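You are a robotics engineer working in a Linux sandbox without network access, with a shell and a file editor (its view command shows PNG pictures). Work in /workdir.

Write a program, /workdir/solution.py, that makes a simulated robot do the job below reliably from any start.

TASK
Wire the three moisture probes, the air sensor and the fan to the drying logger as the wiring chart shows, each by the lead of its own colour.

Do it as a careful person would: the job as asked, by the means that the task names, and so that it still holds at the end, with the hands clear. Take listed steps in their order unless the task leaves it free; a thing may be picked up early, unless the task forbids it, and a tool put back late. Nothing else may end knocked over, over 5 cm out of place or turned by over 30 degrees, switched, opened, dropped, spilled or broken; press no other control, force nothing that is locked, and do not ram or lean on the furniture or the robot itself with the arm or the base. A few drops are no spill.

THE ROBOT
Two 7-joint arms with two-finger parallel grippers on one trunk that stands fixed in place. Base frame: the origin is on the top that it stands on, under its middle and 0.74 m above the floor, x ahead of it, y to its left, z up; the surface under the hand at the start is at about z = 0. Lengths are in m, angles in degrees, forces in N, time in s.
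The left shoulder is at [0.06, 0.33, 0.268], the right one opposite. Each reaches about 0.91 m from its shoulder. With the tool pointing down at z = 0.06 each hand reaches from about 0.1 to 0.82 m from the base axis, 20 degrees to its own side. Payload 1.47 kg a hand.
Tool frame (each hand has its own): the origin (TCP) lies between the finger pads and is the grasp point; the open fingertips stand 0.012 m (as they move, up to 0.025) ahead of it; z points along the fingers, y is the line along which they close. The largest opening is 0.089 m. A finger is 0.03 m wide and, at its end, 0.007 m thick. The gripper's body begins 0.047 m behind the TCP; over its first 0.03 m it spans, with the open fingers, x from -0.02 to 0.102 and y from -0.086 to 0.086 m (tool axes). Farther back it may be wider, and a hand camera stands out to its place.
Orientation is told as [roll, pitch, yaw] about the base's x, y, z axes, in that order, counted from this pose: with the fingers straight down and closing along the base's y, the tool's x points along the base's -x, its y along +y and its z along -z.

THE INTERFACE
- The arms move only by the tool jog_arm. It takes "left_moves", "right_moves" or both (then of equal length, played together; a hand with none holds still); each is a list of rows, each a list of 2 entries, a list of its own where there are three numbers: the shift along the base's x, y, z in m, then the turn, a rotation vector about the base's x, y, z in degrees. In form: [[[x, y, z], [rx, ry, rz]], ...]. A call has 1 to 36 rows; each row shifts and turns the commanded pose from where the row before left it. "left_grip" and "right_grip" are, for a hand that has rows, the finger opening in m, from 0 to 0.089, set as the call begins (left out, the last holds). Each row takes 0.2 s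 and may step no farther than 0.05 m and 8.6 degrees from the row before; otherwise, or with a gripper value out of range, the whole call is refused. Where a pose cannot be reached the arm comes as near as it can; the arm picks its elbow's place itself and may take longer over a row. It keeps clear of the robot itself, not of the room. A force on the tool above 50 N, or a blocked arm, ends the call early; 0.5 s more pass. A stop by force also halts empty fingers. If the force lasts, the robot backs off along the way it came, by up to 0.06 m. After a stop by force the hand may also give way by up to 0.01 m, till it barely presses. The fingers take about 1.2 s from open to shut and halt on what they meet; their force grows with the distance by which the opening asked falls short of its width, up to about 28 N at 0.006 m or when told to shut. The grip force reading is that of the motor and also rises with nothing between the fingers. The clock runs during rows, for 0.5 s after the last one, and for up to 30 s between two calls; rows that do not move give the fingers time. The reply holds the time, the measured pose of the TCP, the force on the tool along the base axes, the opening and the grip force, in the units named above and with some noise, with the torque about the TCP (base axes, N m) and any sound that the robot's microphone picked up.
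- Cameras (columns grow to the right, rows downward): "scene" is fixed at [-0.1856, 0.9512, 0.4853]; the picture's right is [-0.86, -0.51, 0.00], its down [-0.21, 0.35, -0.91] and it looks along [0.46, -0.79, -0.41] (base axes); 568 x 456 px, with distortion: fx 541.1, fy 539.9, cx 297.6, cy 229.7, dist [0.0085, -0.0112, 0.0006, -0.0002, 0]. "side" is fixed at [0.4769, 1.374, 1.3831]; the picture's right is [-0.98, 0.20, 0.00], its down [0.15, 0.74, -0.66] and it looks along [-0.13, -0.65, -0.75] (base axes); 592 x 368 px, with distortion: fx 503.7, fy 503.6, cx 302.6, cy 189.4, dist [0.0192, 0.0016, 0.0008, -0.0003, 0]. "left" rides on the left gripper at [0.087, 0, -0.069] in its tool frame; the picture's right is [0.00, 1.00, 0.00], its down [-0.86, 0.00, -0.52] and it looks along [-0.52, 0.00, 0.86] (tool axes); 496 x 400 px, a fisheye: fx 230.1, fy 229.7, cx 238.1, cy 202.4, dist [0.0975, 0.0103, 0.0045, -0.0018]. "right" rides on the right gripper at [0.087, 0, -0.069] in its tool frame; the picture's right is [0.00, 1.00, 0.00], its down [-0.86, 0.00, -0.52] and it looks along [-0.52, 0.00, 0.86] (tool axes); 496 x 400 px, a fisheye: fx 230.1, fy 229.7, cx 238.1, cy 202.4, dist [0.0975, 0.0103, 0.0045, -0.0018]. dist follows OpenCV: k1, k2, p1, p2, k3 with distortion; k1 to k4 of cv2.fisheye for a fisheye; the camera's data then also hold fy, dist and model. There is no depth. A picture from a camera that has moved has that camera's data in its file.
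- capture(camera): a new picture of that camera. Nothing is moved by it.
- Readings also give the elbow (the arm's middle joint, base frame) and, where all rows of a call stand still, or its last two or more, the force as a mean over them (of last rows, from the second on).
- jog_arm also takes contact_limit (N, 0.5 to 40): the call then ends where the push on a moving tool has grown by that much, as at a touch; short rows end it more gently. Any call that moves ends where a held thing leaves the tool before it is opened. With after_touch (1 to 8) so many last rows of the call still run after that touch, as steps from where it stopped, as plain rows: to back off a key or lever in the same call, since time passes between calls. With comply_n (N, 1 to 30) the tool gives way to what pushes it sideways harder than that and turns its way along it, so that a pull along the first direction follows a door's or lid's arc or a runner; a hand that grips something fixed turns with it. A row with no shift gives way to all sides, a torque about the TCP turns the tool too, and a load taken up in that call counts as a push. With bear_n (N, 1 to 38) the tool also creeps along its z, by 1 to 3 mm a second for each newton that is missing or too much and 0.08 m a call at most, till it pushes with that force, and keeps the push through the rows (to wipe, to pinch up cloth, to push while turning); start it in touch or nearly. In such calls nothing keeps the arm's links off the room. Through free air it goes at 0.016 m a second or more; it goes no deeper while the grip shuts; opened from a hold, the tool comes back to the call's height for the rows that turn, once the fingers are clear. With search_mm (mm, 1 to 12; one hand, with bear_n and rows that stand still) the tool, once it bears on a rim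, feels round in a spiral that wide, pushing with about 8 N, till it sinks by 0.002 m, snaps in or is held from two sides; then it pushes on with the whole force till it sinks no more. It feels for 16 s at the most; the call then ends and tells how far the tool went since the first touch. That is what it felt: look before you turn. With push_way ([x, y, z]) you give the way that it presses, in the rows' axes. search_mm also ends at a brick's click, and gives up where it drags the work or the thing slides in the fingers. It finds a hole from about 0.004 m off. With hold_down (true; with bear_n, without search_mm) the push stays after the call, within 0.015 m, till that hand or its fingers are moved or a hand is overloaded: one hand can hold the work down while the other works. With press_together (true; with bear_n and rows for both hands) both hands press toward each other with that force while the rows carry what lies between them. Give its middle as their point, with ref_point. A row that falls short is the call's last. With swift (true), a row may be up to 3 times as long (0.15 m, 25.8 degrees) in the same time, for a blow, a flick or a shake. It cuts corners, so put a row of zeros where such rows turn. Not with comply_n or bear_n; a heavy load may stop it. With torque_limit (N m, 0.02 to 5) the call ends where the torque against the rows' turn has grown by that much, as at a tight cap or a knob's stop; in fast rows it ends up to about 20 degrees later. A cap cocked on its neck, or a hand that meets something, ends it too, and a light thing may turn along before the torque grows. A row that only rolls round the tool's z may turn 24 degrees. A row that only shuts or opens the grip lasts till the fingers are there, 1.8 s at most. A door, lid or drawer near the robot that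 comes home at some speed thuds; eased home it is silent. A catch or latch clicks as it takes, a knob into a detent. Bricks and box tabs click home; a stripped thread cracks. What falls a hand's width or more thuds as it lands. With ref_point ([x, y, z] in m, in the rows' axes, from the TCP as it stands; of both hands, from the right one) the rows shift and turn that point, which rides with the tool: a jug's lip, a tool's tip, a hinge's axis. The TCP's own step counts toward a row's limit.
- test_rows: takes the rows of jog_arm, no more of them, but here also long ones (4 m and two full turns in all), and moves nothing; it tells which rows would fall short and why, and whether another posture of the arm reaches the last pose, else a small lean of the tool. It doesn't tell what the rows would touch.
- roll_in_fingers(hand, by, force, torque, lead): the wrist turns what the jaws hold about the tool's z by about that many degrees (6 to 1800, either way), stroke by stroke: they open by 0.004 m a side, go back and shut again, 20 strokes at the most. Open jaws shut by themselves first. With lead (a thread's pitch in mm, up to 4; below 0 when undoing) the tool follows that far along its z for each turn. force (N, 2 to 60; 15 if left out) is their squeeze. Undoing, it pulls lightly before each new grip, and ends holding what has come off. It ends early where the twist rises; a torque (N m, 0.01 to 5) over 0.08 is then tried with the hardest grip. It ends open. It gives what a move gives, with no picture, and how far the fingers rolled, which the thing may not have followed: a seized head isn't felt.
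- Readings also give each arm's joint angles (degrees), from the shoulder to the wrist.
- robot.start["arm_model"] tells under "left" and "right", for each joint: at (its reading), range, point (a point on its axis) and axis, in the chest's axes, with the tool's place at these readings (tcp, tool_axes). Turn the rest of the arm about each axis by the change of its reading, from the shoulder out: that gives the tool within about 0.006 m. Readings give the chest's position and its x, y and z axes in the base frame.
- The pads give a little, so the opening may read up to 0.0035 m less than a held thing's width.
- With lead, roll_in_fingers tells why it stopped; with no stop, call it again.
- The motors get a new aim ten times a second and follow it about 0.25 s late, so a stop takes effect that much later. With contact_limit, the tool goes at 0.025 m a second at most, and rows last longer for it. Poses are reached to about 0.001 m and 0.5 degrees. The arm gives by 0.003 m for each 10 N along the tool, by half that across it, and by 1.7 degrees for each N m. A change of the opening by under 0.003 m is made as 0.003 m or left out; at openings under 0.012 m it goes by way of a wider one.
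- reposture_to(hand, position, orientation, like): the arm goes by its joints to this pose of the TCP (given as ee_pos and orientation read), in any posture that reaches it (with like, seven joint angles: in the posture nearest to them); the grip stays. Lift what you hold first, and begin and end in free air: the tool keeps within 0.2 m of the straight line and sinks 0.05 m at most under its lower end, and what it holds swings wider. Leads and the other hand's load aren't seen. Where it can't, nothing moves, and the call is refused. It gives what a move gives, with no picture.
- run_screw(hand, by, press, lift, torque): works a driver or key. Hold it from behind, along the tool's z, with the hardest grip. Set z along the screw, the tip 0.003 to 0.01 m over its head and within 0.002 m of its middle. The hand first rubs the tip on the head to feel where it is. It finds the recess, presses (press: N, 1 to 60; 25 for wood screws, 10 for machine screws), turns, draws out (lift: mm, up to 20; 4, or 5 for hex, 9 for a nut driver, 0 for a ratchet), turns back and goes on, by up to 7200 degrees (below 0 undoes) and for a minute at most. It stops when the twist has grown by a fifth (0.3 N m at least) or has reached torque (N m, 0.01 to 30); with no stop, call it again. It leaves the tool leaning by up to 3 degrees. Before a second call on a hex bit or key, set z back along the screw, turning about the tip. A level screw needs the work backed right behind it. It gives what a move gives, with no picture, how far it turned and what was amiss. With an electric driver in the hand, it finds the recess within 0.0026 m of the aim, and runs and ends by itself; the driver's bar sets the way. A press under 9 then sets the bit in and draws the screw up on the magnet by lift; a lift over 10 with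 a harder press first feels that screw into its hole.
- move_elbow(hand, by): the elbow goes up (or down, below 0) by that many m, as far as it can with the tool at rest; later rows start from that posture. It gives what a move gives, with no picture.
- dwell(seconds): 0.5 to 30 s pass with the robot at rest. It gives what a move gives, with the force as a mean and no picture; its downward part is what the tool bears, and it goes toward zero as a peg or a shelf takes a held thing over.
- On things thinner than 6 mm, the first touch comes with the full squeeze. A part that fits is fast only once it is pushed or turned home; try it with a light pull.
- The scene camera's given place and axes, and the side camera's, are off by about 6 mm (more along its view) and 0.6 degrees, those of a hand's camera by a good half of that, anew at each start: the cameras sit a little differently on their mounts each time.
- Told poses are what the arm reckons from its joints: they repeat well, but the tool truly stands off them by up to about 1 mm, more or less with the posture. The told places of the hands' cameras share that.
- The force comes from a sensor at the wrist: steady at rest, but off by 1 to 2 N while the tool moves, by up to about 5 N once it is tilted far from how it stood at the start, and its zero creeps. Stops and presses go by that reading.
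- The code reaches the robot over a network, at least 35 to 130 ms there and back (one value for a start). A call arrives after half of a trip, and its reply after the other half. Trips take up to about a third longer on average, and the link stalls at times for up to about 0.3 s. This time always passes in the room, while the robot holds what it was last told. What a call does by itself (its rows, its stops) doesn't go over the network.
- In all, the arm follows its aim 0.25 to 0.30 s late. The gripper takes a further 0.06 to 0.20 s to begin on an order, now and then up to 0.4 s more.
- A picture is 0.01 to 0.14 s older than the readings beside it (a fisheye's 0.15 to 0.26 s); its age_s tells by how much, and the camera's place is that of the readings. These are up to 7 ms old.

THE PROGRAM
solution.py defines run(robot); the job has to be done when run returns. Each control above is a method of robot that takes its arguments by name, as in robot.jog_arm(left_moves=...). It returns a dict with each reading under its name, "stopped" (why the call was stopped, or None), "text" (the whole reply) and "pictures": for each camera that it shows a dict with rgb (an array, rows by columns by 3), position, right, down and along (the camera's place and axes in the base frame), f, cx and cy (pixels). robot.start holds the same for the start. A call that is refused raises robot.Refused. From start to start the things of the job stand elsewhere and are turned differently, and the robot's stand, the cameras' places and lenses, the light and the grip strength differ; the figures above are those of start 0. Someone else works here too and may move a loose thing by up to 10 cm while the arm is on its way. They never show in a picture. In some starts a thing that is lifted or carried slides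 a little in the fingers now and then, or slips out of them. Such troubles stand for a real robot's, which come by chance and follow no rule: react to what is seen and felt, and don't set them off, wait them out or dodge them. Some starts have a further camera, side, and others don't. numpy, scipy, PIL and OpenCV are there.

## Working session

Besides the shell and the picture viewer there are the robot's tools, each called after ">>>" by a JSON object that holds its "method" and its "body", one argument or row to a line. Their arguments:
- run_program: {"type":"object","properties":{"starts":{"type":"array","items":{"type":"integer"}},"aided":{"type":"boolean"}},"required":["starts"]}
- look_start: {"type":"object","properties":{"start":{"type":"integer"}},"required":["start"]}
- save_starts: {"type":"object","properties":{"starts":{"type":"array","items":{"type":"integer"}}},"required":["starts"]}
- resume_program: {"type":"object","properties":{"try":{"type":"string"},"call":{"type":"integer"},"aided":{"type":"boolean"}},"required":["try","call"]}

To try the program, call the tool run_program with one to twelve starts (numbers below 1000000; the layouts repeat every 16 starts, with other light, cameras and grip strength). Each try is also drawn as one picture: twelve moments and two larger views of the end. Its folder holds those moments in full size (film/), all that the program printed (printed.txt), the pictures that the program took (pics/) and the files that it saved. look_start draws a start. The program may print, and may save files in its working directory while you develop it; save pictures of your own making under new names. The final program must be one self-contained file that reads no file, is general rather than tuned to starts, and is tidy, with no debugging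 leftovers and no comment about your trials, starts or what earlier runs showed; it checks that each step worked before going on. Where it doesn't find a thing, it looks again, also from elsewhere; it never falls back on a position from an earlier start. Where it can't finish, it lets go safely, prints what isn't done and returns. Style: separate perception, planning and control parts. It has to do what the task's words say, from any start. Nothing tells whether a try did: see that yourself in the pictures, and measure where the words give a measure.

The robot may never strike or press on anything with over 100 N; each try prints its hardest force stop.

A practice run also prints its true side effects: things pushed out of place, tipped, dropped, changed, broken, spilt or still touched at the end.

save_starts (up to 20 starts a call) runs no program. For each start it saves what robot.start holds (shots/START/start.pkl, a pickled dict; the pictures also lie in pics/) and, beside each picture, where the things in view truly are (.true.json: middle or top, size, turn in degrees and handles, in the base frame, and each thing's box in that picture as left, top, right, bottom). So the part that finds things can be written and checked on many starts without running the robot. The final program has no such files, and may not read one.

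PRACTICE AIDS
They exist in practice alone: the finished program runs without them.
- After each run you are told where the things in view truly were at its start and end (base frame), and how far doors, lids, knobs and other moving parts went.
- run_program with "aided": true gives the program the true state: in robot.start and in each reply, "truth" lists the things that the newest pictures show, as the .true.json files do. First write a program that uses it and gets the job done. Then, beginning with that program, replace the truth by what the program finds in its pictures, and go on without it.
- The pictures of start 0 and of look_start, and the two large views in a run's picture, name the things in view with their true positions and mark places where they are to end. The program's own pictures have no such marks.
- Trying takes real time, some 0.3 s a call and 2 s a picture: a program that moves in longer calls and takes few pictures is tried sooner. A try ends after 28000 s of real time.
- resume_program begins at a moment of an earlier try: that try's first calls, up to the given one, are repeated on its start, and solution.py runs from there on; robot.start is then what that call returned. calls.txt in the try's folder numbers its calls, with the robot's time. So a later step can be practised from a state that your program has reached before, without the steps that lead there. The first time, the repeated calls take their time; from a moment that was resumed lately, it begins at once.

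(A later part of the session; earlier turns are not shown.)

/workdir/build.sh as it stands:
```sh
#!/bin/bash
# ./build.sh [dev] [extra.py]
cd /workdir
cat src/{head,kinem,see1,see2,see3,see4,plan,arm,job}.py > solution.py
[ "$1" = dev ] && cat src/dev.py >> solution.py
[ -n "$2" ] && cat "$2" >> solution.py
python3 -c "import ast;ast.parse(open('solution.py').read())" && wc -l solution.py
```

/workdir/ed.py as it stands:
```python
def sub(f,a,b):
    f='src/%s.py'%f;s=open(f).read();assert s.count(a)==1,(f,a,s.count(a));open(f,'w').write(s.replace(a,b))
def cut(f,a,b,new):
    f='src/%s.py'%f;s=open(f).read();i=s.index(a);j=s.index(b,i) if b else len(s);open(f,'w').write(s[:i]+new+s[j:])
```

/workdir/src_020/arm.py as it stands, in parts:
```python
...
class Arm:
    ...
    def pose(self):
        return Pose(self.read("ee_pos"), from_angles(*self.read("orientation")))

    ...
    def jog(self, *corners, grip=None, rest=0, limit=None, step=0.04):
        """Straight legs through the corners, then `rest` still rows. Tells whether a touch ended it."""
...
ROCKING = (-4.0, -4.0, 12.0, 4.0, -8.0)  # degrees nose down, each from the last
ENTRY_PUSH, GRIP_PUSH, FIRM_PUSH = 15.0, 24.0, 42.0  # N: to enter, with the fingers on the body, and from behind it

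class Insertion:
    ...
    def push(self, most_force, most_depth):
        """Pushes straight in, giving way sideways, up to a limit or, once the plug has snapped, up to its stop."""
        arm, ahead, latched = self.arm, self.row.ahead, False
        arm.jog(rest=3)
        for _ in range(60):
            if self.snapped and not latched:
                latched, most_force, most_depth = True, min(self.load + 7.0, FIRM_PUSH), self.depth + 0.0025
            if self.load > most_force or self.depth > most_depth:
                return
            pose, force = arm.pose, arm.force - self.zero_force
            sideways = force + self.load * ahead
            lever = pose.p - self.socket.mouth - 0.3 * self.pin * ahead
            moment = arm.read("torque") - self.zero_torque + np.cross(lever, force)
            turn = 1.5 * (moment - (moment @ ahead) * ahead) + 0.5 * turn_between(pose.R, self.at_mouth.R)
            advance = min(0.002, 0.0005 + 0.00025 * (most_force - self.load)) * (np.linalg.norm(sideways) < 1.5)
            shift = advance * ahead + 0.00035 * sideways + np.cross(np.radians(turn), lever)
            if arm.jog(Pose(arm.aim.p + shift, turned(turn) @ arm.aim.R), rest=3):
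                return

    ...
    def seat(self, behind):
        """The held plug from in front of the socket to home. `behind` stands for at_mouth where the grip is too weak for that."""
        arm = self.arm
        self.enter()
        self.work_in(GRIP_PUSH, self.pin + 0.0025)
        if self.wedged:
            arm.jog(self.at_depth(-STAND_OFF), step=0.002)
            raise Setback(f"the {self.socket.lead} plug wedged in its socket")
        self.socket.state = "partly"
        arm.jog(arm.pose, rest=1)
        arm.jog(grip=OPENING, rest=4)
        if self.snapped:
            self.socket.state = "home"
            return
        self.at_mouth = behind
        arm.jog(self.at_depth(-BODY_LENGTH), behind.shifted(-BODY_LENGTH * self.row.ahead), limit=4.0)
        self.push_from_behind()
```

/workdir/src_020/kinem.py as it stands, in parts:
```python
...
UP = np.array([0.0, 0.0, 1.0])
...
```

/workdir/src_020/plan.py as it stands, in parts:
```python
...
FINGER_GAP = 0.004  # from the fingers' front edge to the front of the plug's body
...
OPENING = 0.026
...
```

```bash
cd /workdir && cat src/head.py && cat src/plan.py
```

```text
"""Wires the moisture probes, the air sensor and the fan to the drying logger.

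The hand cameras find the sockets, read the wiring chart and map the leads. Then, move by move, the
program looks over the table, picks the cheapest next move (plug an end in, or first make a lead
easier to take), carries it out by feel, and looks again until every plug is seen to be home.
"""
import itertools
import math
from contextlib import suppress
from dataclasses import dataclass, replace

import cv2
import numpy as np
from scipy import ndimage
from scipy.optimize import least_squares
from scipy.spatial.transform import Rotation



# ----------------------------------------------------------------------------
# Planning: the hand's shape and its paths
# ----------------------------------------------------------------------------
FINGERTIP, FINGER_HALF_WIDTH = 0.025, 0.015
FINGER_GAP = 0.004  # from the fingers' front edge to the front of the plug's body
LEANS = (0.0, 14.0, 22.0, 30.0)
OPENING = 0.026
HOVER, TRAVEL_HEIGHT, HANG_HEIGHT = 0.12, 0.22, 0.68
COLUMN_LANE = 0.27  # base x at which a hand passes the columns and has room to turn
STAND_OFF = 0.02  # of a pin's tip from its socket
LEAD_REACH = 0.33  # how far apart a lead's plugs may be without drawing on it
LOOP_FREE = 0.13  # how far apart they must be for the cable not to curl under one of them


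def hand_outline():
    """Points on the slightly open hand, in the tool frame."""
    half = OPENING / 2
    blocks = [((-0.015, 0.015), half + 0.008, (0.0, 0.024)), ((-0.015, 0.015), half + 0.035, (-0.045, -0.015)),
              ((-0.022, 0.022), 0.06, (-0.077, -0.047)), ((-0.037, 0.037), 0.06, (-0.17, -0.12, -0.077)),
              ((-0.056, -0.033), 0.03, (-0.118, -0.082)), ((0.05, 0.08, 0.112), 0.04, (-0.10, -0.066))]
    return np.array([(x, y, z) for xs, side, zs in blocks for x in xs for z in zs for y in np.linspace(-side, side, 7)])


HAND = hand_outline()


def hand_clear(bench, poses, plugs=True, margin=0.003):
    return not bench.occupied(np.array([pose.place(HAND) for pose in poses]), margin, plugs).any()


def finger_front(lean):
    return FINGERTIP * math.sin(math.radians(lean)) + FINGER_HALF_WIDTH * math.cos(math.radians(lean))


def hand_on_plug(centre, yaw, lean):
    """The tool's pose round a level plug, as it takes one that lies on the table with 1 mm to spare."""
    drop = FINGERTIP * math.cos(math.radians(lean)) + FINGER_HALF_WIDTH * math.sin(math.radians(lean))
    along = BODY_LENGTH / 2 - FINGER_GAP - finger_front(lean)
    return tool_pose(centre + along * heading(yaw) + (drop + 0.001 - BODY_RADIUS) * UP, yaw, lean)


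def hand_at_socket(row, socket, depth, lean):
    """The tool's pose when the tip of the held plug is `depth` inside the socket."""
    return hand_on_plug(socket.mouth + (depth - PIN_LENGTH[socket.lead] - BODY_LENGTH / 2) * row.ahead, row.yaw, lean)


def hand_behind_plug(row, socket, lean):
    """The pose of hand_at_socket for no depth, lowered till the fingers' front corners meet the back of the body."""
    corner = 2 * FINGER_HALF_WIDTH * math.sin(math.radians(lean)) + 0.001 - BODY_RADIUS
    return hand_at_socket(row, socket, 0.0, lean).shifted(-max(0.0, corner + 0.002) * UP)


def least_lean(bench, plug=None, socket=None, short_by=0.0):
    """The smallest lean at which the hand has room at the plug and at the socket."""
    for lean in LEANS:
        if plug and not hand_clear(bench, [hand_on_plug(plug.centre, plug.yaw, lean)]):
            continue
        if socket and not hand_clear(bench, [hand_at_socket(bench.row, socket, PIN_LENGTH[socket.lead] - short_by, lean)], plugs=False):
            continue
        return lean
    return None


def round_columns(start, end):
    """Corners from one pose to another that keep the hand's camera off the arms' columns."""
    if abs(start.p[1] - end.p[1]) < 0.08:
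        return [start, end]
    detour = [pose.shifted([COLUMN_LANE - pose.p[0], 0.0, 0.0]) for pose in (start, end) if pose.p[0] < COLUMN_LANE - 0.02]
    return [start, *detour, end]


def level_carry(bench, start, end):
    """Corners from a grasp to above an end pose: low on a short way, and on a long one with the cable lifted."""
    for height in (HOVER, TRAVEL_HEIGHT)[int(np.linalg.norm((end.p - start.p)[:2]) > 0.14):]:
        corners = [start.raised_to(HOVER), *round_columns(start.raised_to(height), end.at_height(height)), end.at_height(HOVER)]
        if hand_clear(bench, subdivide(corners, 0.02)):
            return corners
    return None


def hanging_carry(bench, start, landing, end, lean):
    """Corners that lift a whole lead, lay its other plug at `landing` and come down above an end pose."""
    row = bench.row
    (ahead, left, _), (to_ahead, to_left, _) = row.local([start.p, landing])
    stages = [(np.clip(ahead - 0.03, -0.16, -0.1), left, 0.30, lean), (-0.13, left, HANG_HEIGHT, 60.0),
              (to_ahead + 0.04, to_left, HANG_HEIGHT, 60.0), (to_ahead + 0.04, to_left, 0.55, 45.0),
              (to_ahead - 0.08, to_left, 0.40, 20.0)]
    corners = [start.at_height(HOVER), *(tool_pose(row.point(*stage[:3]), row.yaw, stage[3]) for stage in stages), end.at_height(HOVER)]
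    return corners if hand_clear(bench, subdivide(corners)) else None


# ----------------------------------------------------------------------------
# Planning: what to do next
# ----------------------------------------------------------------------------
@dataclass(eq=False)
class Move:
    """One grasp and what follows it."""
    kind: str  # "plug in", "press" (home), "unplug", "shift" (a plug), "stow" (a whole lead) or "tow" (by the cable)
    colour: str
    grasp: Pose
    lean: float
    path: list  # corners from above the grasp to where the hand's work begins
    cost: float
    plug: Plug = None
    socket: Socket = None
    arm: object = None


class Planner:
    """Weighs every move that the table allows. `tried` holds the moves made so far."""

    def __init__(self, table, arms, tried):
        self.table, self.bench, self.row = table, table.bench, table.bench.row
        self.arms, self.tried = arms, tried
        self.spans = {colour: sorted(self.bench.left_of(socket.mouth) for socket in self.bench.ends(colour)) for colour in COLOURS}
        self.wired = tuple(colour for colour in COLOURS if len(self.seated(colour)) == 2)
        self.within_reach = {colour: [(plug, lean) for plug in self.loose(colour) if (lean := least_lean(self.bench, plug)) is not None]
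                             for colour in COLOURS}

    def seated(self, colour):
        return [socket for socket in self.bench.ends(colour) if socket.state != "empty"]

    def loose(self, colour):
        return self.table.plugs.get(colour, [])[:2 - len(self.seated(colour))]

    def clear_places(self, near, anchors=(), leaving=None, beside=0.0):
        """The best few places for a plug: free, near a point, in a hand's room and within the lead's reach of the anchors."""
        places, litter = self.table.litter(leaving)
        ahead = self.row.local(places)[:, 0]
        cost = 15.0 * litter + 1.5 * np.linalg.norm(places - near, axis=1) + 4.0 * np.abs(ahead + 0.125)
        cost[(ahead > -0.095) | (ahead < -0.21)] = np.inf
        for anchor in anchors:
            cost[(np.linalg.norm(places - anchor, axis=1) > LEAD_REACH) | (np.abs((places - anchor) @ self.row.left) < beside)] = np.inf
        for column in self.bench.columns:
            cost += 25.0 * np.clip(0.26 - np.linalg.norm(places[:, :2] - column[:2], axis=1), 0.0, None)
        best = []
        while len(best) < 3 and np.isfinite(cost.min()):
            best.append((places[cost.argmin()], cost.min()))
            cost[np.linalg.norm(places - best[-1][0], axis=1) < 0.08] = np.inf
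        return best

    def depth(self, plug, earlier=()):
        """How deep a loose plug lies among cables, once the earlier leads are plugged in as well."""
        ahead, left, _ = self.row.local(plug.centre)
        return plug.clutter + any(low - 0.03 < left < high + 0.03 or math.hypot(ahead, min(abs(left - low), abs(left - high))) < 0.09
                                  for low, high in map(self.spans.get, self.wired + earlier))

    def burial(self, order):
        """How hard the leads would be to take up in this order."""
        cost = 0.0
        for k, colour in enumerate(order):
            depths = [self.depth(plug, order[:k]) for plug, _ in self.within_reach[colour]] or [k / 2]
            cost += 3.0 * min(depths) + (max(depths) if len(depths) == 2 else 0.0)
        return cost

    def urgencies(self):
        """For each open lead, what it costs the whole job to plug it in first, and to stow it first."""
        leads, costs = self.bench.open_leads(), {}
        for colour in leads:
            orders = list(itertools.permutations(set(leads) - {colour}))
            costs[colour] = np.array([min(self.burial((colour, *order)) for order in orders),
                                      min(map(self.burial, orders)) + self.burial((colour,)) + 1.5])
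        least = np.min(list(costs.values()))
        return {colour: (-15.0, np.inf) if self.seated(colour) else 5.0 * (cost - least) for colour, cost in costs.items()}

    def plug_ins(self, plug):
        partners = [other for other in self.loose(plug.colour) if other is not plug]
        for socket, far_socket in itertools.permutations(self.bench.ends(plug.colour)):
            lean = least_lean(self.bench, plug, socket)
            if socket.state != "empty" or lean is None:
                continue
            grasp, ready = hand_on_plug(plug.centre, plug.yaw, lean), hand_at_socket(self.row, socket, -STAND_OFF, lean)
            ways = []
            if far_socket.state != "empty":
                ways.append((level_carry(self.bench, grasp, ready), 1.5 * plug.clutter))
            else:
                for landing, litter in self.clear_places(far_socket.mouth, [socket.mouth], plug.colour, LOOP_FREE):
                    ways.append((hanging_carry(self.bench, grasp, landing, ready, lean), 0.5 * litter + 1.5 * self.depth(plug)))
                if partners and np.linalg.norm(partners[0].centre - socket.mouth) < LEAD_REACH:
                    ways.append((level_carry(self.bench, grasp, ready), 3.5 + 1.5 * self.depth(plug)))
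            for path, cost in ways:
                if path:
                    cost += 0.3 * np.linalg.norm(socket.mouth - plug.centre) + lean / 100
                    yield Move("plug in", plug.colour, grasp, lean, path + [ready], cost, plug, socket)

    def stows(self, plug, lean):
        """Ways to lay a whole lead at a free end of the table, where the other leads will not bury it."""
        bench, grasp = self.bench, hand_on_plug(plug.centre, plug.yaw, lean)
        places, litter = self.table.litter(plug.colour)
        taken = [bench.left_of(other.centre) for colour in self.table.plugs if colour != plug.colour for other in self.loose(colour)]
        taken += itertools.chain(*self.spans.values())
        for edge, side in ((max(taken), 1), (min(taken), -1)):
            spots = [np.linalg.norm(places - self.row.point(-0.08, edge + side * gap, 0.0), axis=1).argmin() for gap in (0.09, 0.18)]
            landing, place = places[spots]
            down = hand_on_plug(place, self.row.yaw, lean)
            path = hanging_carry(bench, grasp, landing, down, lean)
            if path and np.linalg.norm(place - landing) > 0.06:
                way_back = min(abs(bench.left_of(place) - left) for left in self.spans[plug.colour])
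                cost = 8.0 * litter[spots].sum() + 12.0 * max(0.0, way_back - 0.22) + 1.5 * self.depth(plug)
                yield Move("stow", plug.colour, grasp, lean, path + [down], cost, plug)

    def layings(self, colour, start, lean):
        """Ways from a pose to lay a held plug on a clear place, near by or near its socket: (corners, cost)."""
        target = min((socket.mouth for socket in self.bench.ends(colour) if socket.state == "empty"),
                     key=lambda mouth: np.linalg.norm(mouth - start.p))
        anchors = [socket.mouth for socket in self.seated(colour)]
        for near in (start.p * [1, 1, 0], target):
            for place, litter in self.clear_places(near, anchors):
                down = hand_on_plug(place, self.row.yaw, lean)
                path = level_carry(self.bench, start, down)
                if path and hand_clear(self.bench, [down]):
                    yield path + [down], 0.5 * litter + 2.0 * np.linalg.norm(place - target)

    def laying_places(self, arm, move):
        """Where an arm can lay the plug that it holds, the best place first."""
        options = [(cost + arm.chain.track([arm.aim] + subdivide([arm.aim, *path], 0.06, 12.0), arm.joints[None])[1], path[-1])
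                   for path, cost in self.layings(move.colour, arm.aim, move.lean)]
        return [place for cost, place in sorted(options, key=lambda option: option[0]) if np.isfinite(cost)]

    def shifts(self, plug, lean):
        grasp = hand_on_plug(plug.centre, plug.yaw, lean)
        for path, cost in self.layings(plug.colour, grasp, lean):
            yield Move("shift", plug.colour, grasp, lean, path, 2.8 + cost + 4.0 * (plug.clutter == COVERED), plug)

    def unpluggings(self, socket):
        """Ways to take a lead out again, so as to lift it by that end."""
        lean = least_lean(self.bench, socket=socket)
        if lean is not None:
            grasp, out = (hand_at_socket(self.row, socket, depth, lean) for depth in (PIN_LENGTH[socket.lead], -STAND_OFF))
            for place, litter in self.clear_places(socket.mouth, [socket.mouth]):
                down = hand_on_plug(place, self.row.yaw, lean)
                path = level_carry(self.bench, out, down)
                if path and hand_clear(self.bench, [down]):
                    yield Move("unplug", socket.lead, grasp, lean, [out, *path, down], 4.5 + 0.5 * litter, socket=socket)

    def tows(self, colour):
        plugs, anchors = self.loose(colour), [socket.mouth for socket in self.seated(colour)]
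        options = []
        for spot, yaw in self.table.cable_spots(colour):
            if plugs:
                hanging = min(np.linalg.norm(plug.centre - spot) for plug in plugs) + 0.05
                cost = 6.0 * abs(hanging - 0.12)
            else:
                hanging, cost = 0.22, -self.row.local(spot)[0]
            cost += sum(8.0 * max(0.0, 0.2 - np.linalg.norm(anchor - spot)) for anchor in anchors)
            for facing in (yaw, yaw + 180.0):
                grasp = tool_pose([spot[0], spot[1], FINGERTIP + 0.0005], facing)
                if hanging > 0.085 and hand_clear(self.bench, [grasp]):
                    options.append((cost + abs(wrap(facing - self.row.yaw)) / 120, grasp, min(hanging, 0.24)))
        chosen = []
        for cost, grasp, hanging in sorted(options, key=lambda option: option[0]):
            if len(chosen) < 6 and all(np.linalg.norm(grasp.p - other.p) > 0.025 for other in chosen):
                chosen.append(grasp)
                for place, litter in self.clear_places(grasp.p, anchors, colour)[:2]:
                    over, behind = (Pose(place + along * self.row.ahead, grasp.R) for along in (0.03, -0.06))
                    path = [pose.at_height(height) for pose, height in
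                            ((grasp, hanging + 0.07), (over, hanging + 0.07), (over, hanging + 0.03), (behind, 0.04))]
                    if hand_clear(self.bench, subdivide(path)):
                        yield Move("tow", colour, grasp, 0.0, path, 6.0 + cost + 0.3 * litter)

    def presses(self, socket):
        lean = least_lean(self.bench, socket=socket, short_by=BODY_LENGTH - FINGER_GAP)
        if lean is not None:
            behind = hand_behind_plug(self.row, socket, lean).shifted(-BODY_LENGTH * self.row.ahead)
            yield Move("press", socket.lead, behind, lean, [behind.at_height(HOVER), behind], 0.0, socket=socket)

    def moves(self, colour):
        seated = self.seated(colour)
        for socket in seated:
            if socket.state == "partly":
                yield from self.presses(socket)
            elif len(seated) == 1:
                yield from self.unpluggings(socket)
        for plug, lean in self.within_reach[colour]:
            yield from self.shifts(plug, lean)
            if plug.clutter != COVERED:
                yield from self.plug_ins(plug)
                yield from self.stows(plug, lean)
        if len(seated) < 2:
            yield from self.tows(colour)

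    def cost_with(self, move, arm):
        """A move's cost with one arm, short of the arm's postures."""
        across = max(-arm.outward * pose.p[1] for pose in move.path)
        cost = move.cost + (max(0.0, across) / 0.25) ** 2 if across < 0.36 else np.inf
        for old in self.tried:
            if (old.kind, old.colour) == (move.kind, move.colour):
                same_arm, same_place = old.arm is arm, np.linalg.norm(old.grasp.p - move.grasp.p) < 0.02
                cost += 0.3 + 0.6 * (same_arm and old.socket is move.socket) + same_place * (2.5 if same_arm else 1.5)
        return cost

    def best_move(self):
        options = []
        for colour, (plugging, stowing) in self.urgencies().items():
            options += [((stowing if move.kind == "stow" else plugging) + self.cost_with(move, arm), move, arm)
                        for move in self.moves(colour) for arm in self.arms]
        best, least, weighed = None, np.inf, 0
        for cost, move, arm in sorted(options, key=lambda option: option[0]):
            if cost + 0.3 >= least or (best and weighed >= 14):
                break
            weighed += 1
            hover = move.grasp.at_height(HOVER)
            cost += arm.chain.route([hover] + subdivide([hover, move.grasp, *move.path], 0.06, 12.0))[1]
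            if cost < least:
                best, least = replace(move, arm=arm), cost
        return best
```

```bash
cd /workdir && cat runs/030_start237/printed.txt | cut -c1-220 | head -90; cat t33.py
```

```text
import numpy as np, glob, re, sys
for f in sorted(glob.glob(sys.argv[1]+'/log.txt')):
    for mv in open(f).read().split('\nMOVE ')[1:]:
        head=mv.split('\n')[0]
        if 'plug in black' not in head or 'ENTERED' not in mv: continue
        seg=mv.split('ENTERED')[1].split('PUSHED')
        P=np.array([eval(x) for x in re.findall(r'jog \w [\d.]+ (\[[^]]*\])',seg[0])])
        e=seg[1].split('\n')[0].split()
        print(f[5:-8][-3:],re.search(r'lean (\d+)',head).group(1),head.split()[4][0],'dz%.1f'%((P[:,2].min()-P[0,2])*1000),'d'+e[4],'F'+e[5].strip('[-') if e[5]!='[' else e[6],'' if e[1]=='True' else 'NOSNAP',end=' | ')
```

```bash
cd /workdir && grep -E "^(AIM|ENTERED|PUSHED|POKED|STATE|Trace)" runs/030_start237/log.txt | cut -c1-200 | head -80
```

```text
AIM [ 343.3 -120.4   67.5] [  0. -22.  -0.] POSE [ 343.5 -120.3   67.4] [  0.2 -22.   -0.2] F [-0.6  1.4 -0.2] T [-0.21 -0.07 -0.08] 0.0144
AIM [ 358.3 -120.4   67.5] [ -0. -22.   0.] POSE [ 358.6 -120.7   66.8] [  0.2 -22.   -0.2] F [-0.8  1.1 -0.2] T [-0.15 -0.09 -0.05] 0.0144
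AIM [ 365.  -120.2   66.4] [  0.2 -21.9  -0.2] POSE [ 365.  -120.2   66.4] [  0.2 -21.9  -0.2] F [-1.7  1.2 -0.4] T [-0.13 -0.08 -0.04] 0.0144
AIM [ 365.  -120.2   66.4] [  0.2 -21.9  -0.2] POSE [ 364.9 -120.2   66.9] [  0.2 -21.9  -0.1] F [-1.1  1.3 -1.3] T [-0.13 -0.04 -0.05] 0.0144
AIM [ 367.  -120.1   66. ] [  0.1 -21.9  -0.2] POSE [ 365.3 -120.2   66.6] [  0.1 -21.8  -0.1] F [-5.4  0.7  0.9] T [-0.16 -0.03 -0.08] 0.0144
AIM [ 368.9 -120.2   66.3] [  0.1 -22.   -0.1] POSE [ 365.3 -120.3   66.7] [  0.1 -21.6   0.1] F [-8.4  1.3  1.1] T [-0.12  0.03 -0.03] 0.0144
AIM [ 370.9 -120.1   66.7] [  0.  -22.2  -0.2] POSE [ 365.4 -120.    66. ] [ -0.2 -21.6  -0. ] F [-12.4   1.9   1.5] T [-0.11  0.11 -0.02] 0.0144
AIM [ 370.8 -119.9   67.2] [  0.1 -22.4  -0.2] POSE [ 367.2 -120.2   66.4] [  0.2 -22.    0.1] F [-8.8  1.4  0.2] T [-0.14  0.07 -0.05] 0.0144
POKED black False (15.0, 0.0038) 3.9 [-8.1  0.2  0.5]
ENTERED black 3.9
AIM [ 370.8 -119.9   67.2] [  0.1 -22.4  -0.2] POSE [ 367.2 -120.2   66.4] [  0.2 -22.    0.1] F [-8.8  1.4  0.2] T [-0.14  0.08 -0.04] 0.0144
AIM [ 372.8 -119.7   67.3] [  0.  -22.4  -0.2] POSE [ 367.5 -120.    66.4] [  0.1 -21.9   0.1] F [-11.1   0.4   1. ] T [-0.16  0.09 -0.07] 0.0144
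AIM [ 374.8 -119.9   67.7] [ -0.  -22.4  -0.2] POSE [ 368.2 -120.1   65.6] [ -0.4 -21.8   0.1] F [-13.2   1.4   0.1] T [-0.13  0.19 -0.03] 0.0144
AIM [ 376.8 -119.9   67.8] [  0.2 -22.5  -0.3] POSE [ 369.1 -120.2   65.1] [ -0.2 -21.7   0.1] F [-16.4   1.8   0.3] T [-0.17  0.22 -0.05] 0.0144
AIM [ 378.7 -119.6   67.9] [  0.3 -22.6  -0.4] POSE [ 369.6 -120.1   64.7] [ -0.3 -21.5   0.1] F [-18.4   1.4   0.3] T [-0.17  0.27 -0.06] 0.0144
AIM [ 380.7 -119.6   68. ] [  0.4 -22.8  -0.4] POSE [ 369.8 -120.2   63.9] [  0.1 -21.5   0.1] F [-20.2   2.   -0.8] T [-0.12  0.33 -0.01] 0.0144
AIM [ 382.2 -119.2   67.7] [  0.4 -23.   -0.5] POSE [ 370.7 -120.4   62.9] [ -0.2 -21.6   0.2] F [-22.5   0.7  -0.4] T [-0.13  0.36 -0.03] 0.0144
AIM [ 383.3 -119.4   67.6] [  0.5 -23.2  -0.5] POSE [ 371.  -120.4   62.8] [ -0.2 -21.5   0.3] F [-23.3   0.6  -0.3] T [-0.14  0.39 -0.03] 0.0144
AIM [ 384.1 -119.6   67.5] [  0.6 -23.3  -0.6] POSE [ 371.6 -120.4   62.4] [  0.3 -21.7   0.2] F [-23.4   2.4  -0.8] T [-0.12  0.41 -0.04] 0.0144
AIM [ 384.9 -119.    67.3] [  0.4 -23.3  -0.8] POSE [ 372.8 -120.3   62. ] [  0.1 -21.8  -0.1] F [-23.2   0.5  -0.5] T [-0.15  0.38 -0.04] 0.0144
AIM [ 385.8 -119.2   67.2] [  0.4 -23.3  -0.7] POSE [ 373.6 -120.2   62. ] [  0.2 -21.8   0. ] F [-23.6   1.9  -1. ] T [-0.1   0.4  -0.02] 0.0144
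AIM [ 386.6 -118.9   66.9] [  0.3 -23.3  -0.6] POSE [ 374.1 -120.2   61.5] [ -0.1 -21.8   0.1] F [-23.4   0.6  -0.9] T [-0.17  0.36 -0.07] 0.0144
AIM [ 387.5 -119.1   66.7] [  0.3 -23.3  -0.7] POSE [ 375.  -120.2   61.3] [ -0.1 -21.9   0.2] F [-23.6   1.8  -1.4] T [-0.15  0.35 -0.04] 0.0144
AIM [ 388.3 -118.8   66.3] [  0.4 -23.3  -0.8] POSE [ 375.9 -120.1   61.3] [ -0.1 -21.9   0.1] F [-23.3   0.6  -1. ] T [-0.17  0.33 -0.06] 0.0144
PUSHED black False (24.0, 0.012) 12.6 [-22.5  -0.5  -0.8]
AIM [ 375.9 -120.1   61.3] [ -0.1 -21.9   0.1] POSE [ 375.9 -120.2   61.3] [  0.  -21.8   0.1] F [-2.1  3.3 -3. ] T [-0.11  0.01 -0.04] 0.0144
AIM [ 375.9 -120.1   61.3] [ -0.1 -21.9   0.1] POSE [ 375.8 -120.    62.3] [  0.  -21.8   0.1] F [-1.   1.4 -0.6] T [-0.17 -0.1  -0.07] 0.0259
AIM [ 333.3 -120.4   60.3] [  0. -22.  -0.] POSE [ 333.3 -121.3   61.1] [  0.  -21.8   0.2] F [-0.5  1.1  0. ] T [-0.16 -0.06 -0.06] 0.0259
AIM [ 333.3 -120.4   60.3] [  0. -22.  -0.] POSE [ 333.2 -121.4   61. ] [  0.3 -22.2   0.1] F [-0.5  1.  -0. ] T [-0.15 -0.06 -0.07] 0.01
AIM [ 343.4 -121.6   61.6] [  0.3 -22.2   0.1] POSE [ 343.4 -121.6   61.6] [  0.3 -22.2   0.1] F [-1.1  1.1  0.2] T [-0.15 -0.09 -0.05] 0.01
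AIM [ 343.4 -121.6   61.6] [  0.3 -22.2   0.1] POSE [ 343.4 -121.6   61.7] [  0.3 -22.2   0.1] F [-1.1  1.1  0.1] T [-0.15 -0.09 -0.05] 0.01
AIM [ 345.4 -121.4   61.7] [  0.1 -22.1   0.1] POSE [ 343.8 -121.5   61.4] [  0.2 -22.1   0.2] F [-4.9  1.   1.5] T [-0.16 -0.05 -0.04] 0.01
AIM [ 345.4 -121.3   62.3] [  0.  -22.1   0. ] POSE [ 345.1 -121.3   62.7] [  0.3 -22.3  -0. ] F [-1.5  1.2  0.4] T [-0.15 -0.08 -0.05] 0.01
AIM [ 347.5 -121.2   62.6] [ -0.1 -21.9   0. ] POSE [ 347. -121.   63.] [  0.1 -21.7  -0.2] F [-2.   2.2  0.9] T [-0.13 -0.06 -0.02] 0.0104
AIM [ 347.4 -120.8   62.8] [ -0.2 -22.    0.1] POSE [ 346.9 -120.9   63.1] [ -0.  -21.8  -0.2] F [-0.9  1.9  0.4] T [-0.14 -0.09 -0.04] 0.01
AIM [ 349.4 -120.5   62.8] [ -0.2 -22.2   0.2] POSE [ 349.  -120.3   63. ] [ -0.2 -22.4  -0.1] F [-1.8  1.8  0.4] T [-0.11 -0.09 -0.02] 0.0104
AIM [ 351.5 -120.3   63.1] [ -0.1 -22.    0.2] POSE [ 351.4 -119.8   63.7] [  0.1 -22.   -0.1] F [-2.1  1.1  0.6] T [-0.14 -0.09 -0.05] 0.01
PUSHED black False (42.0, -0.012499999999999997) -11.9 [-1.6  0.1  0.6]
AIM [ 349.4 -119.8   63.7] [  0.1 -22.   -0.1] POSE [ 349.  -119.7   63.4] [  0.1 -22.   -0.1] F [-0.5  0.9 -0.2] T [-0.14 -0.07 -0.05] 0.01
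STATE empty
AIM [ 349.  -119.7   63.4] [  0.1 -22.   -0.1] POSE [ 349.1 -119.8   63.4] [  0.1 -22.   -0.1] F [-0.6  1.  -0.1] T [-0.15 -0.08 -0.05] 0.01
AIM [ 349.  -119.7   63.4] [  0.1 -22.   -0.1] POSE [ 349.1 -119.8   63.4] [  0.1 -22.   -0.1] F [-0.6  1.  -0.2] T [-0.17 -0.09 -0.06] 0.0259
AIM [ 349.  -119.7  120. ] [  0.1 -22.   -0.1] POSE [ 348.5 -119.2  120.3] [  0.2 -21.9  -0.1] F [-0.6  1.1 -0.3] T [-0.16 -0.08 -0.06] 0.0259
AIM [ 349.  -119.7  220. ] [  0.1 -22.   -0.1] POSE [ 348.6 -119.5  220.1] [  0.2 -21.9   0. ] F [-0.6  0.9  0.3] T [-0.18 -0.07 -0.06] 0.0888
```

```bash
cd /workdir && python3 t33.py 'runs/029_*'; echo; python3 t33.py 'runs/019_*'; echo;  python3 t33.py 'runs/016_*'; echo; diff -r src src_020 && echo same
```

```text
146 0 r dz-0.1 d5.7 F25. NOSNAP | 146 22 r dz-3.8 d11.5 F24.3 NOSNAP | 148 0 r dz-0.4 d11.1 F24.5  | 148 22 r dz-5.5 d13.3 F21.9 NOSNAP | 148 0 l dz0.0 d10.7 F24.  | 148 22 r dz-0.2 d11.3 F23.2  | 160 0 l dz-0.1 d10.2 F16.9  | 160 22 r dz-3.2 d14.5 F20.5  | 169 0 l dz-0.2 d10.2 F19.1  | 169 22 r dz-2.6 d13.5 F22.5  | 203 0 r dz-0.1 d10.7 F19.4  | 203 22 r dz-0.3 d11.1 F17.4  | 222 0 r dz-0.4 d9.9 F22.3  | 222 22 r dz-1.6 d15.0 F24.4  | 237 0 l dz0.0 d10.0 F23.  | 237 22 r dz-5.4 d12.0 F23.7 NOSNAP | 237 0 l dz-0.1 d9.4 F29.3  | 237 22 r dz-1.4 d10.8 F24.1  | 258 0 r dz-0.2 d9.8 F21.8  | 258 22 r dz-0.6 d11.9 F18.5  | 
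t35 0 r dz-0.1 d11.3 F18.6  | t35 22 r dz-0.3 d11.7 F20.9  | t40 0 r dz-0.3 d11.1 F18.8  | t40 22 r dz-1.2 d12.2 F21.9  | t42 0 l dz-0.3 d10.0 F16.1  | t42 22 r dz-0.7 d11.7 F16.7  | t43 22 r dz0.0 d8.3 F25.5 NOSNAP | t43 0 r dz-0.2 d11.1 F24.1  | t44 0 r dz-0.3 d10.0 F20.6  | t44 22 r dz-1.1 d12.9 F23.2  | t45 0 l dz-0.4 d11.9 F17.4  | t45 22 r dz-1.2 d11.5 F17.5  | t46 0 r dz-0.1 d11.1 F16.  | t46 22 r dz-2.1 d13.4 F18.7  | t47 0 r dz-0.2 d10.8 F23.1  | t47 22 r dz-2.1 d8.5 F24.6 NOSNAP | 
t32 0 l dz0.0 d9.2 F17.6  | t32 22 r dz-0.9 d13.0 F20.4  | t33 0 r dz-0.6 d11.7 F18.6  | t33 22 r dz-0.1 d11.1 F17.3  | t34 0 r dz-0.3 d11.3 F20.2  | t34 22 r dz-0.4 d11.3 F18.6  | t36 0 r dz-0.1 d10.4 F23.9  | t36 22 r dz-2.4 d13.8 F24.3  | t37 0 r dz0.0 d10.9 F23.9  | t37 22 r dz-1.0 d10.6 F23.8  | t38 22 r dz-3.3 d9.3 F22.9  | t38 22 r dz-0.1 d11.3 F25.4  | t39 0 l dz-0.1 d9.3 F23.1  | t39 22 r dz-0.6 d10.9 F17.5  | t41 0 l dz-0.2 d10.1 F15.8  | t41 22 r dz-0.1 d12.4 F17.1  | 
same
```

```bash
cd /workdir && grep -n "PIN_LENGTH =\|BODY_LENGTH\b.*=\|BODY_RADIUS.*=" src/see*.py | head -5 && python3 - <<'E'
from ed import *
sub('arm','''        arm.jog(rest=3)
        for _ in range(60):
            if self.snapped and not latched:
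                latched, most_force, most_depth = True, min(self.load + 7.0, FIRM_PUSH), self.depth + 0.0025
''','''        arm.jog(rest=3)
        floor = arm.pose.p[2] - 0.0005 if self.pin < SHORT_PIN else -np.inf  # the arm sinks under load, which cocks a short pin
        for _ in range(60):
            if self.snapped and not latched:
                latched, most_force, most_depth = True, np.clip(self.load + 7.0, 20.0, FIRM_PUSH), self.depth + 0.0025
''')
sub('arm','''            shift = advance * ahead + 0.00035 * sideways + np.cross(np.radians(turn), lever)
''','''            shift = advance * ahead + 0.00035 * sideways + np.cross(np.radians(turn), lever) + max(0.0, floor - pose.p[2]) * UP
''')
sub('arm','''ENTRY_PUSH, GRIP_PUSH, FIRM_PUSH =''','''SHORT_PIN = 0.015
ENTRY_PUSH, GRIP_PUSH, FIRM_PUSH =''')
sub('arm','''        self.socket.state = "partly"
        arm.jog(arm.pose, rest=1)
        arm.jog(grip=OPENING, rest=4)
        if self.snapped:
            self.socket.state = "home"
            return
        self.at_mouth = behind
''','''        self.socket.state = "home" if self.snapped else "partly"
        slid_in_fingers = self.depth > self.pin + FINGER_GAP - 0.0005
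        arm.jog(arm.pose, rest=1)
        arm.jog(grip=OPENING, rest=4)
        if self.snapped and not slid_in_fingers:
            return
        self.at_mouth = behind
''')
E
./build.sh dev x_black.py; grep -n "plug in black" runs/029_start169/log.txt runs/029_start222/log.txt runs/029_start146/log.txt; grep -n SOCKETS runs/029_start169/log.txt runs/029_start222/log.txt runs/029_start146/log.txt| cut -c1-700; head -5 runs/029_start169/calls.txt | cut -c1-200
```

```text
src/see3.py:6:BODY_RADIUS, BODY_LENGTH = 0.00725, 0.030
src/see3.py:7:PIN_LENGTH = {colour: 0.0095 if colour == "black" else 0.030 for colour in COLOURS}
1686 solution.py
runs/029_start169/log.txt:770:MOVE 1411.9 plug in black left lean 0.0 at [0.3506 0.0667 0.026 ] to ('logger', array([0.3995, 0.112 , 0.0449])) hang [ 0.3197 -0.0403  0.68  ]
runs/029_start169/log.txt:863:MOVE 1589.6 plug in black right lean 22.0 at [ 0.2594 -0.0324  0.0298] to ('black', array([ 0.3999, -0.12  ,  0.0449]))  [ 0.3432 -0.1201  0.0675]
runs/029_start222/log.txt:769:MOVE 1363.9 plug in black right lean 0.0 at [ 0.2539 -0.5138  0.026 ] to ('logger', array([ 0.3997, -0.3881,  0.0448])) hang [ 0.3397 -0.7003  0.68  ]
runs/029_start222/log.txt:873:MOVE 1558.5 plug in black right lean 22.0 at [ 0.281  -0.6882  0.0298] to ('black', array([ 0.3994, -0.6202,  0.0444]))  [ 0.3426 -0.6202  0.0669]
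runs/029_start146/log.txt:995:MOVE 1726.0 plug in black right lean 0.0 at [ 0.3184 -0.5719  0.026 ] to ('logger', array([ 0.4002, -0.388 ,  0.0448])) hang [ 0.3402 -0.7     0.68  ]
runs/029_start146/log.txt:1131:MOVE 1970.1 plug in black right lean 22.0 at [ 0.2846 -0.6876  0.0298] to ('black', array([ 0.4001, -0.62  ,  0.0451]))  [ 0.3433 -0.62    0.0676]
runs/029_start169/log.txt:93:SOCKETS [('red', [399.2, 579.1, 44.9]), ('blu', [399.1, 484.2, 45.0]), ('yel', [399.2, 389.4, 45.0]), ('log', [399.2, 287.6, 45.0]), ('log', [399.1, 243.6, 45.1]), ('log', [399.2, 199.8, 45.1]), ('log', [399.3, 155.9, 45.1]), ('log', [399.5, 112.0, 44.9]), ('whi', [399.9, -0.1, 44.8]), ('bla', [399.9, -120.0, 44.9])] {'left': [0.59, 0.61, -2.0, -0.08, 0.3, 0.29], 'right': [0.64, 3.14, 1.93, 0.22, 0.45, -0.25]}
runs/029_start222/log.txt:92:SOCKETS [('red', [398.8, 80.1, 46.0]), ('blu', [399.7, -15.0, 45.1]), ('yel', [399.5, -110.1, 45.1]), ('log', [399.4, -212.4, 45.3]), ('log', [399.4, -256.3, 45.2]), ('log', [399.6, -300.3, 44.9]), ('log', [399.6, -344.2, 44.9]), ('log', [399.7, -388.1, 44.8]), ('whi', [399.5, -500.3, 44.8]), ('bla', [399.4, -620.2, 44.4])] {'left': [3.34, -1.57, 0.5, 0.07, 0.23, 0.16], 'right': [0.85, -1.49, -4.03, -0.42, 0.02, 0.23]}
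runs/029_start146/log.txt:94:SOCKETS [('red', [399.7, 79.9, 44.9]), ('blu', [399.7, -15.2, 45.0]), ('yel', [399.7, -110.1, 45.1]), ('log', [400.0, -212.0, 45.0]), ('log', [400.0, -255.9, 45.1]), ('log', [400.0, -300.0, 45.0]), ('log', [400.0, -344.0, 45.1]), ('log', [400.2, -388.0, 44.8]), ('whi', [400.0, -500.0, 45.1]), ('bla', [400.1, -620.0, 45.1])] {'left': [2.36, -1.62, -0.24, -0.02, -0.85, 0.09], 'right': [0.8, 0.39, 0.43, -0.4, 0.22, 0.26]}
1 1.9 s reposture_to
2 3.6 s reposture_to
3 4.8 s jog_arm
4 6.8 s jog_arm
5 12.4 s reposture_to
```

>>> {"method": "resume_program", "body": {
  "try": "runs/029_start237",
  "call": 282
}}

```text
start 237: the program ran to its end; ended at 639 s after 47 calls; force stops 0; side effects: none; picture: runs/031_start237/film.png
truly, at the start (base frame, m): blue lead middle [0.121, 0.486, 0.003]; blue plug middle [0.178, 0.59, 0.007], turned -61.0 degrees; blue plug middle [0.239, 0.479, 0.007], turned -61.0 degrees; white lead middle [0.239, 0.371, 0.003]; white plug middle [0.345, 0.423, 0.007], turned -96.0 degrees; white plug middle [0.333, 0.298, 0.007], turned -96.0 degrees; red lead middle [0.238, 0.195, 0.003]; red plug middle [0.338, 0.26, 0.007], turned -89.0 degrees; red plug middle [0.34, 0.134, 0.007], turned -89.0 degrees; black lead middle [0.157, 0.066, 0.003]; black plug middle [0.219, 0.156, 0.007], turned -69.0 degrees; black plug middle [0.263, 0.039, 0.007], turned -69.0 degrees; yellow lead middle [0.229, -0.182, 0.003]; yellow plug middle [0.303, -0.09, 0.007], turned -71.0 degrees; yellow plug middle [0.344, -0.209, 0.007], turned -71.0 degrees; wiring chart middle [0.649, 0.106, 0.169], turned -83.0 degrees
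truly, at the end (base frame, m): blue lead middle [0.121, 0.486, 0.003]; blue plug middle [0.178, 0.59, 0.007], turned -61.0 degrees; blue plug middle [0.239, 0.479, 0.007], turned -61.0 degrees; white lead middle [0.239, 0.371, 0.003]; white plug middle [0.345, 0.423, 0.007], turned -96.0 degrees; white plug middle [0.333, 0.298, 0.007], turned -96.0 degrees; red lead middle [0.213, 0.684, 0.012]; red plug middle [0.33, 0.765, 0.007], turned -90.0 degrees; red plug middle [0.319, 0.667, 0.007], turned 76.0 degrees; black lead middle [0.289, -0.007, 0.021]; black plug middle [0.385, -0.12, 0.045], turned 90.0 degrees; black plug middle [0.385, 0.112, 0.045], turned -90.0 degrees; yellow lead middle [0.229, -0.182, 0.003]; yellow plug middle [0.303, -0.09, 0.007], turned -71.0 degrees; yellow plug middle [0.344, -0.209, 0.007], turned -71.0 degrees; wiring chart middle [0.649, 0.106, 0.169], turned -83.0 degrees
```

```bash
cd /workdir && grep -E "^(AIM|ENTERED|PUSHED|POKED|STATE|Trace)" runs/031_start237/log.txt | cut -c1-150 | sed -n 9,60p; grep -n heard runs/031_start237/log.txt | cut -c1-250
```

```text
AIM [ 370.8 -119.6   67.4] [  0.1 -22.3  -0.2] POSE [ 365.8 -120.5   65.9] [ -0.3 -21.8  -0. ] F [-11.1   0.6   1.9] T [-0.16  0.06 -0.06] 0.0144
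AIM [ 370.8 -119.9   68.4] [  0.2 -22.4  -0.2] POSE [ 366.7 -120.4   66.3] [  0.  -22.    0.1] F [-8.4  1.6 -1.7] T [-0.16  0.11 -0.04] 0.0144
AIM [ 370.8 -119.7   67.9] [  0.2 -22.4  -0.2] POSE [ 366.7 -120.4   66.4] [  0.  -22.    0.1] F [-8.4  1.6 -1.6] T [-0.16  0.09 -0.04] 0.0144
AIM [ 372.8 -119.5   67.4] [  0.2 -22.5  -0.3] POSE [ 367.6 -120.1   66. ] [ -0.1 -22.1   0.1] F [-10.9   0.8   1.1] T [-0.18  0.1  -0.08] 0.0144
POKED black False (15.0, 0.0038) 4.3 [-10.1  -0.3   1.4]
ENTERED black 4.3
AIM [ 372.8 -119.5   67.4] [  0.2 -22.5  -0.3] POSE [ 367.6 -120.1   66. ] [ -0.1 -22.1   0.1] F [-10.9   0.9   1.1] T [-0.2   0.09 -0.08] 0.0144
AIM [ 374.8 -119.5   67.9] [  0.3 -22.4  -0.4] POSE [ 368.3 -119.9   65.8] [ -0.1 -21.7   0. ] F [-13.3   1.4   0.2] T [-0.16  0.16 -0.05] 0.0144
AIM [ 376.7 -119.4   67.9] [  0.3 -22.6  -0.4] POSE [ 368.8 -120.2   65.1] [ -0.1 -21.6   0.1] F [-15.9   1.7   0.4] T [-0.13  0.22 -0.01] 0.0144
AIM [ 378.7 -119.3   68.5] [  0.4 -22.7  -0.4] POSE [ 369.1 -120.3   64.7] [  0.3 -21.8  -0.1] F [-17.8   1.2   0.1] T [-0.15  0.25 -0.04] 0.0144
AIM [ 380.7 -119.2   69.3] [  0.2 -22.8  -0.3] POSE [ 369.8 -120.3   64. ] [ -0.1 -21.5   0.2] F [-20.5   1.8  -0.8] T [-0.15  0.35 -0.04] 0.0144
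AIM [ 382.2 -118.9   70.5] [  0.3 -23.   -0.5] POSE [ 370.2 -120.3   64.1] [ -0.2 -21.3   0.2] F [-21.9   1.8  -2.3] T [-0.15  0.45 -0.03] 0.0144
AIM [ 382.1 -118.6   71.1] [  0.4 -23.2  -0.6] POSE [ 370.2 -120.2   64. ] [ -0.4 -21.6   0.3] F [-22.    0.4  -2. ] T [-0.17  0.42 -0.05] 0.0144
AIM [ 382.  -118.9   71.9] [  0.6 -23.4  -0.7] POSE [ 373.7 -120.3   67.2] [  0.3 -22.2  -0.1] F [-16.7   1.4  -2.5] T [-0.14  0.29 -0.04] 0.0144
AIM [ 382.  -118.8   71.1] [  0.4 -23.3  -0.6] POSE [ 374.4 -120.    67. ] [  0.2 -22.4  -0.1] F [-16.1   0.1  -0.2] T [-0.19  0.22 -0.09] 0.0144
AIM [ 384.1 -119.1   71.2] [  0.3 -23.2  -0.6] POSE [ 374.4 -120.1   66.9] [  0.2 -22.2   0. ] F [-18.    1.5  -1.2] T [-0.17  0.26 -0.06] 0.0144
AIM [ 386.  -118.9   70.8] [  0.2 -23.2  -0.6] POSE [ 374.8 -119.9   66.7] [ -0.3 -22.    0.1] F [-21.4   0.2   0.8] T [-0.18  0.37 -0.08] 0.0144
AIM [ 387.1 -119.3   71.2] [  0.4 -23.1  -0.6] POSE [ 375.7 -119.8   66.2] [ -0.1 -21.8   0.1] F [-22.5   0.4   0.9] T [-0.18  0.37 -0.07] 0.0144
AIM [ 387.9 -119.6   71.6] [  0.4 -23.2  -0.7] POSE [ 375.7 -119.9   66.2] [ -0.1 -21.8   0.1] F [-22.1   1.7  -0.8] T [-0.16  0.37 -0.07] 0.0144
AIM [ 388.8 -119.3   71.3] [  0.5 -23.3  -0.8] POSE [ 376.3 -120.    66. ] [ -0.  -21.7   0.1] F [-23.2   2.5  -0.8] T [-0.13  0.41 -0.05] 0.0144
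PUSHED black True (24.0, 0.012) 13.0 [-22.4   1.4  -0.6]
AIM [ 376.3 -120.    66. ] [  0.  -21.7   0.1] POSE [ 376.4 -120.    66.1] [  0.1 -21.6  -0. ] F [-0.6  1.6 -2.7] T [-0.15 -0.01 -0.06] 0.0144
AIM [ 376.3 -120.    66. ] [  0.  -21.7   0.1] POSE [ 376.5 -120.1   67. ] [  0.1 -21.6  -0. ] F [-0.8  1.3 -0.5] T [-0.16 -0.09 -0.07] 0.0259
AIM [ 333.3 -120.4   60.3] [ -0. -22.  -0.] POSE [ 334.  -120.6   61.4] [  0.4 -22.1  -0.2] F [-0.6  1.1  0. ] T [-0.15 -0.07 -0.05] 0.0259
AIM [ 333.3 -120.4   60.3] [ -0. -22.  -0.] POSE [ 333.9 -120.6   61.3] [  0.4 -22.1  -0.2] F [-0.6  1.  -0. ] T [-0.15 -0.06 -0.04] 0.01
AIM [ 346.8 -120.6   61.3] [  0.4 -22.1  -0.2] POSE [ 346.9 -120.9   61.7] [  0.4 -22.1  -0.2] F [-0.8  1.1 -0.1] T [-0.16 -0.07 -0.06] 0.01
AIM [ 346.8 -120.6   61.3] [  0.4 -22.1  -0.2] POSE [ 346.9 -120.8   61.6] [  0.4 -22.1  -0.2] F [-0.7  1.1 -0.2] T [-0.17 -0.06 -0.06] 0.01
AIM [ 348.8 -120.5   61.3] [  0.2 -22.1  -0.1] POSE [ 347.4 -120.8   61.4] [  0.4 -22.    0. ] F [-4.8  0.9  1.2] T [-0.16 -0.04 -0.05] 0.01
AIM [ 350.8 -120.4   61.7] [ -0.  -22.   -0.1] POSE [ 347.7 -120.5   61.6] [  0.3 -21.8   0.1] F [-6.9  0.3  1.2] T [-0.17 -0.01 -0.05] 0.01
AIM [ 352.8 -120.6   62.1] [ -0.2 -22.1  -0.1] POSE [ 347.8 -120.6   61.5] [ -0.1 -22.    0.4] F [-12.8   1.3   3.1] T [-0.15  0.03  0.01] 0.01
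AIM [ 352.8 -120.4   63.2] [ -0.1 -22.   -0.3] POSE [ 347.8 -120.5   61.5] [ -0.2 -21.9   0.3] F [-11.5   0.7   1.2] T [-0.16  0.05  0.  ] 0.01
AIM [ 354.8 -120.5   63.6] [  0.  -22.1  -0.4] POSE [ 348.  -120.5   61.7] [ -0.3 -21.5   0.3] F [-15.4   1.    1.2] T [-0.17  0.12  0.01] 0.01
AIM [ 356.5 -120.5   63.8] [  0.2 -22.4  -0.4] POSE [ 348.  -120.6   61.6] [ -0.1 -21.6   0.4] F [-18.3   1.5   2.1] T [-0.16  0.18  0.04] 0.01
AIM [ 356.5 -120.2   64.4] [  0.2 -22.5  -0.6] POSE [ 348.  -120.7   61.6] [ -0.1 -21.6   0.4] F [-18.2   1.5   2.1] T [-0.16  0.17  0.03] 0.01
AIM [ 356.5 -120.    65. ] [  0.3 -22.6  -0.7] POSE [ 348.1 -120.6   61.7] [  0.  -21.4   0.1] F [-19.6   1.6   1. ] T [-0.15  0.2   0.06] 0.01
AIM [ 357.1 -119.8   65.1] [  0.3 -22.9  -0.7] POSE [ 348.  -120.6   61.6] [ -0.2 -21.9   0.4] F [-19.2   1.2   0.7] T [-0.16  0.24  0.04] 0.01
AIM [ 358.  -119.7   65.3] [  0.4 -22.9  -0.8] POSE [ 348.  -120.5   61.6] [ -0.2 -21.9   0.4] F [-21.2   0.2   2.2] T [-0.17  0.25  0.02] 0.01
PUSHED black True (42.0, -0.012499999999999997) -15.3 [-20.6  -0.9   2.3]
AIM [ 346.  -120.5   61.6] [ -0.2 -21.9   0.4] POSE [ 346.7 -120.6   61.8] [  0.  -22.    0.4] F [-0.3  1.  -0.3] T [-0.15 -0.04 -0.06] 0.01
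STATE home
AIM [ 346.7 -120.6   61.8] [  0.  -22.    0.4] POSE [ 347.1 -120.6   62. ] [  0.  -22.    0.4] F [-0.5  1.1  0.1] T [-0.15 -0.05 -0.05] 0.01
AIM [ 346.7 -120.6   61.8] [  0.  -22.    0.4] POSE [ 347.1 -120.6   62. ] [  0.  -22.    0.4] F [-0.5  1.1  0.1] T [-0.17 -0.07 -0.06] 0.0259
AIM [ 346.7 -120.6  120. ] [  0.  -22.    0.4] POSE [ 347.1 -120.6  120.4] [  0.1 -22.    0.4] F [-0.5  0.9 -0.1] T [-0.14 -0.06 -0.04] 0.0259
AIM [ 346.7 -120.6  220. ] [  0.  -22.    0.4] POSE [ 347.2 -120.5  220.2] [  0.  -21.9   0.4] F [-0.7  1.   0.2] T [-0.16 -0.06 -0.05] 0.0888
41:    jog r 598.3 [0.3737, -0.1203, 0.0672] [0.3, -22.2, -0.1] F [-16.67, 1.41, -2.5] w 0.0144 [44, -4, -13, 158, -59, 14, -93]   ['heard: snap']
```

>>> {"method": "resume_program", "body": {
  "try": "runs/029_start148",
  "call": 807
}}

```text
start 148: the program ran to its end; ended at 1728 s after 36 calls; force stops 1, the hardest at 50 N; side effects: none; picture: runs/032_start148/film.png
truly, at the start (base frame, m): blue lead middle [0.262, 0.417, 0.003]; blue plug middle [0.377, 0.445, 0.007], turned -108.0 degrees; blue plug middle [0.338, 0.326, 0.007], turned -108.0 degrees; white lead middle [0.189, 0.172, 0.003]; white plug middle [0.291, 0.231, 0.007], turned -92.0 degrees; white plug middle [0.287, 0.105, 0.007], turned -92.0 degrees; red lead middle [0.232, 0.016, 0.003]; red plug middle [0.335, 0.066, 0.007], turned -96.0 degrees; red plug middle [0.328, -0.057, 0.007], turned -98.0 degrees; black lead middle [0.228, -0.042, 0.003]; black plug middle [0.319, 0.021, 0.007], turned -88.0 degrees; black plug middle [0.316, -0.104, 0.007], turned -91.0 degrees; yellow lead middle [0.206, -0.19, 0.003]; yellow plug middle [0.324, -0.181, 0.007], turned -118.0 degrees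; yellow plug middle [0.265, -0.292, 0.007], turned -118.0 degrees; wiring chart middle [0.621, -0.082, 0.169], turned -106.0 degrees
truly, at the end (base frame, m): blue lead middle [0.289, 0.186, 0.023]; blue plug middle [0.395, 0.285, 0.045], turned -90.0 degrees; blue plug middle [0.395, 0.088, 0.045], turned -90.0 degrees; white lead middle [0.221, -0.439, 0.003]; white plug middle [0.307, -0.422, 0.007], turned -120.0 degrees; white plug middle [0.328, -0.501, 0.007], turned -82.0 degrees; red lead middle [0.292, 0.246, 0.03]; red plug middle [0.395, 0.38, 0.045], turned 90.0 degrees; red plug middle [0.392, 0.044, 0.045], turned -90.0 degrees; black lead middle [0.289, -0.204, 0.021]; black plug middle [0.385, -0.32, 0.045], turned 90.0 degrees; black plug middle [0.385, -0.088, 0.045], turned -90.0 degrees; yellow lead middle [0.286, 0.087, 0.022]; yellow plug middle [0.395, 0.0, 0.045], turned -90.0 degrees; yellow plug middle [0.395, 0.19, 0.045], turned -90.0 degrees; wiring chart middle [0.621, -0.082, 0.169], turned -106.0 degrees
```

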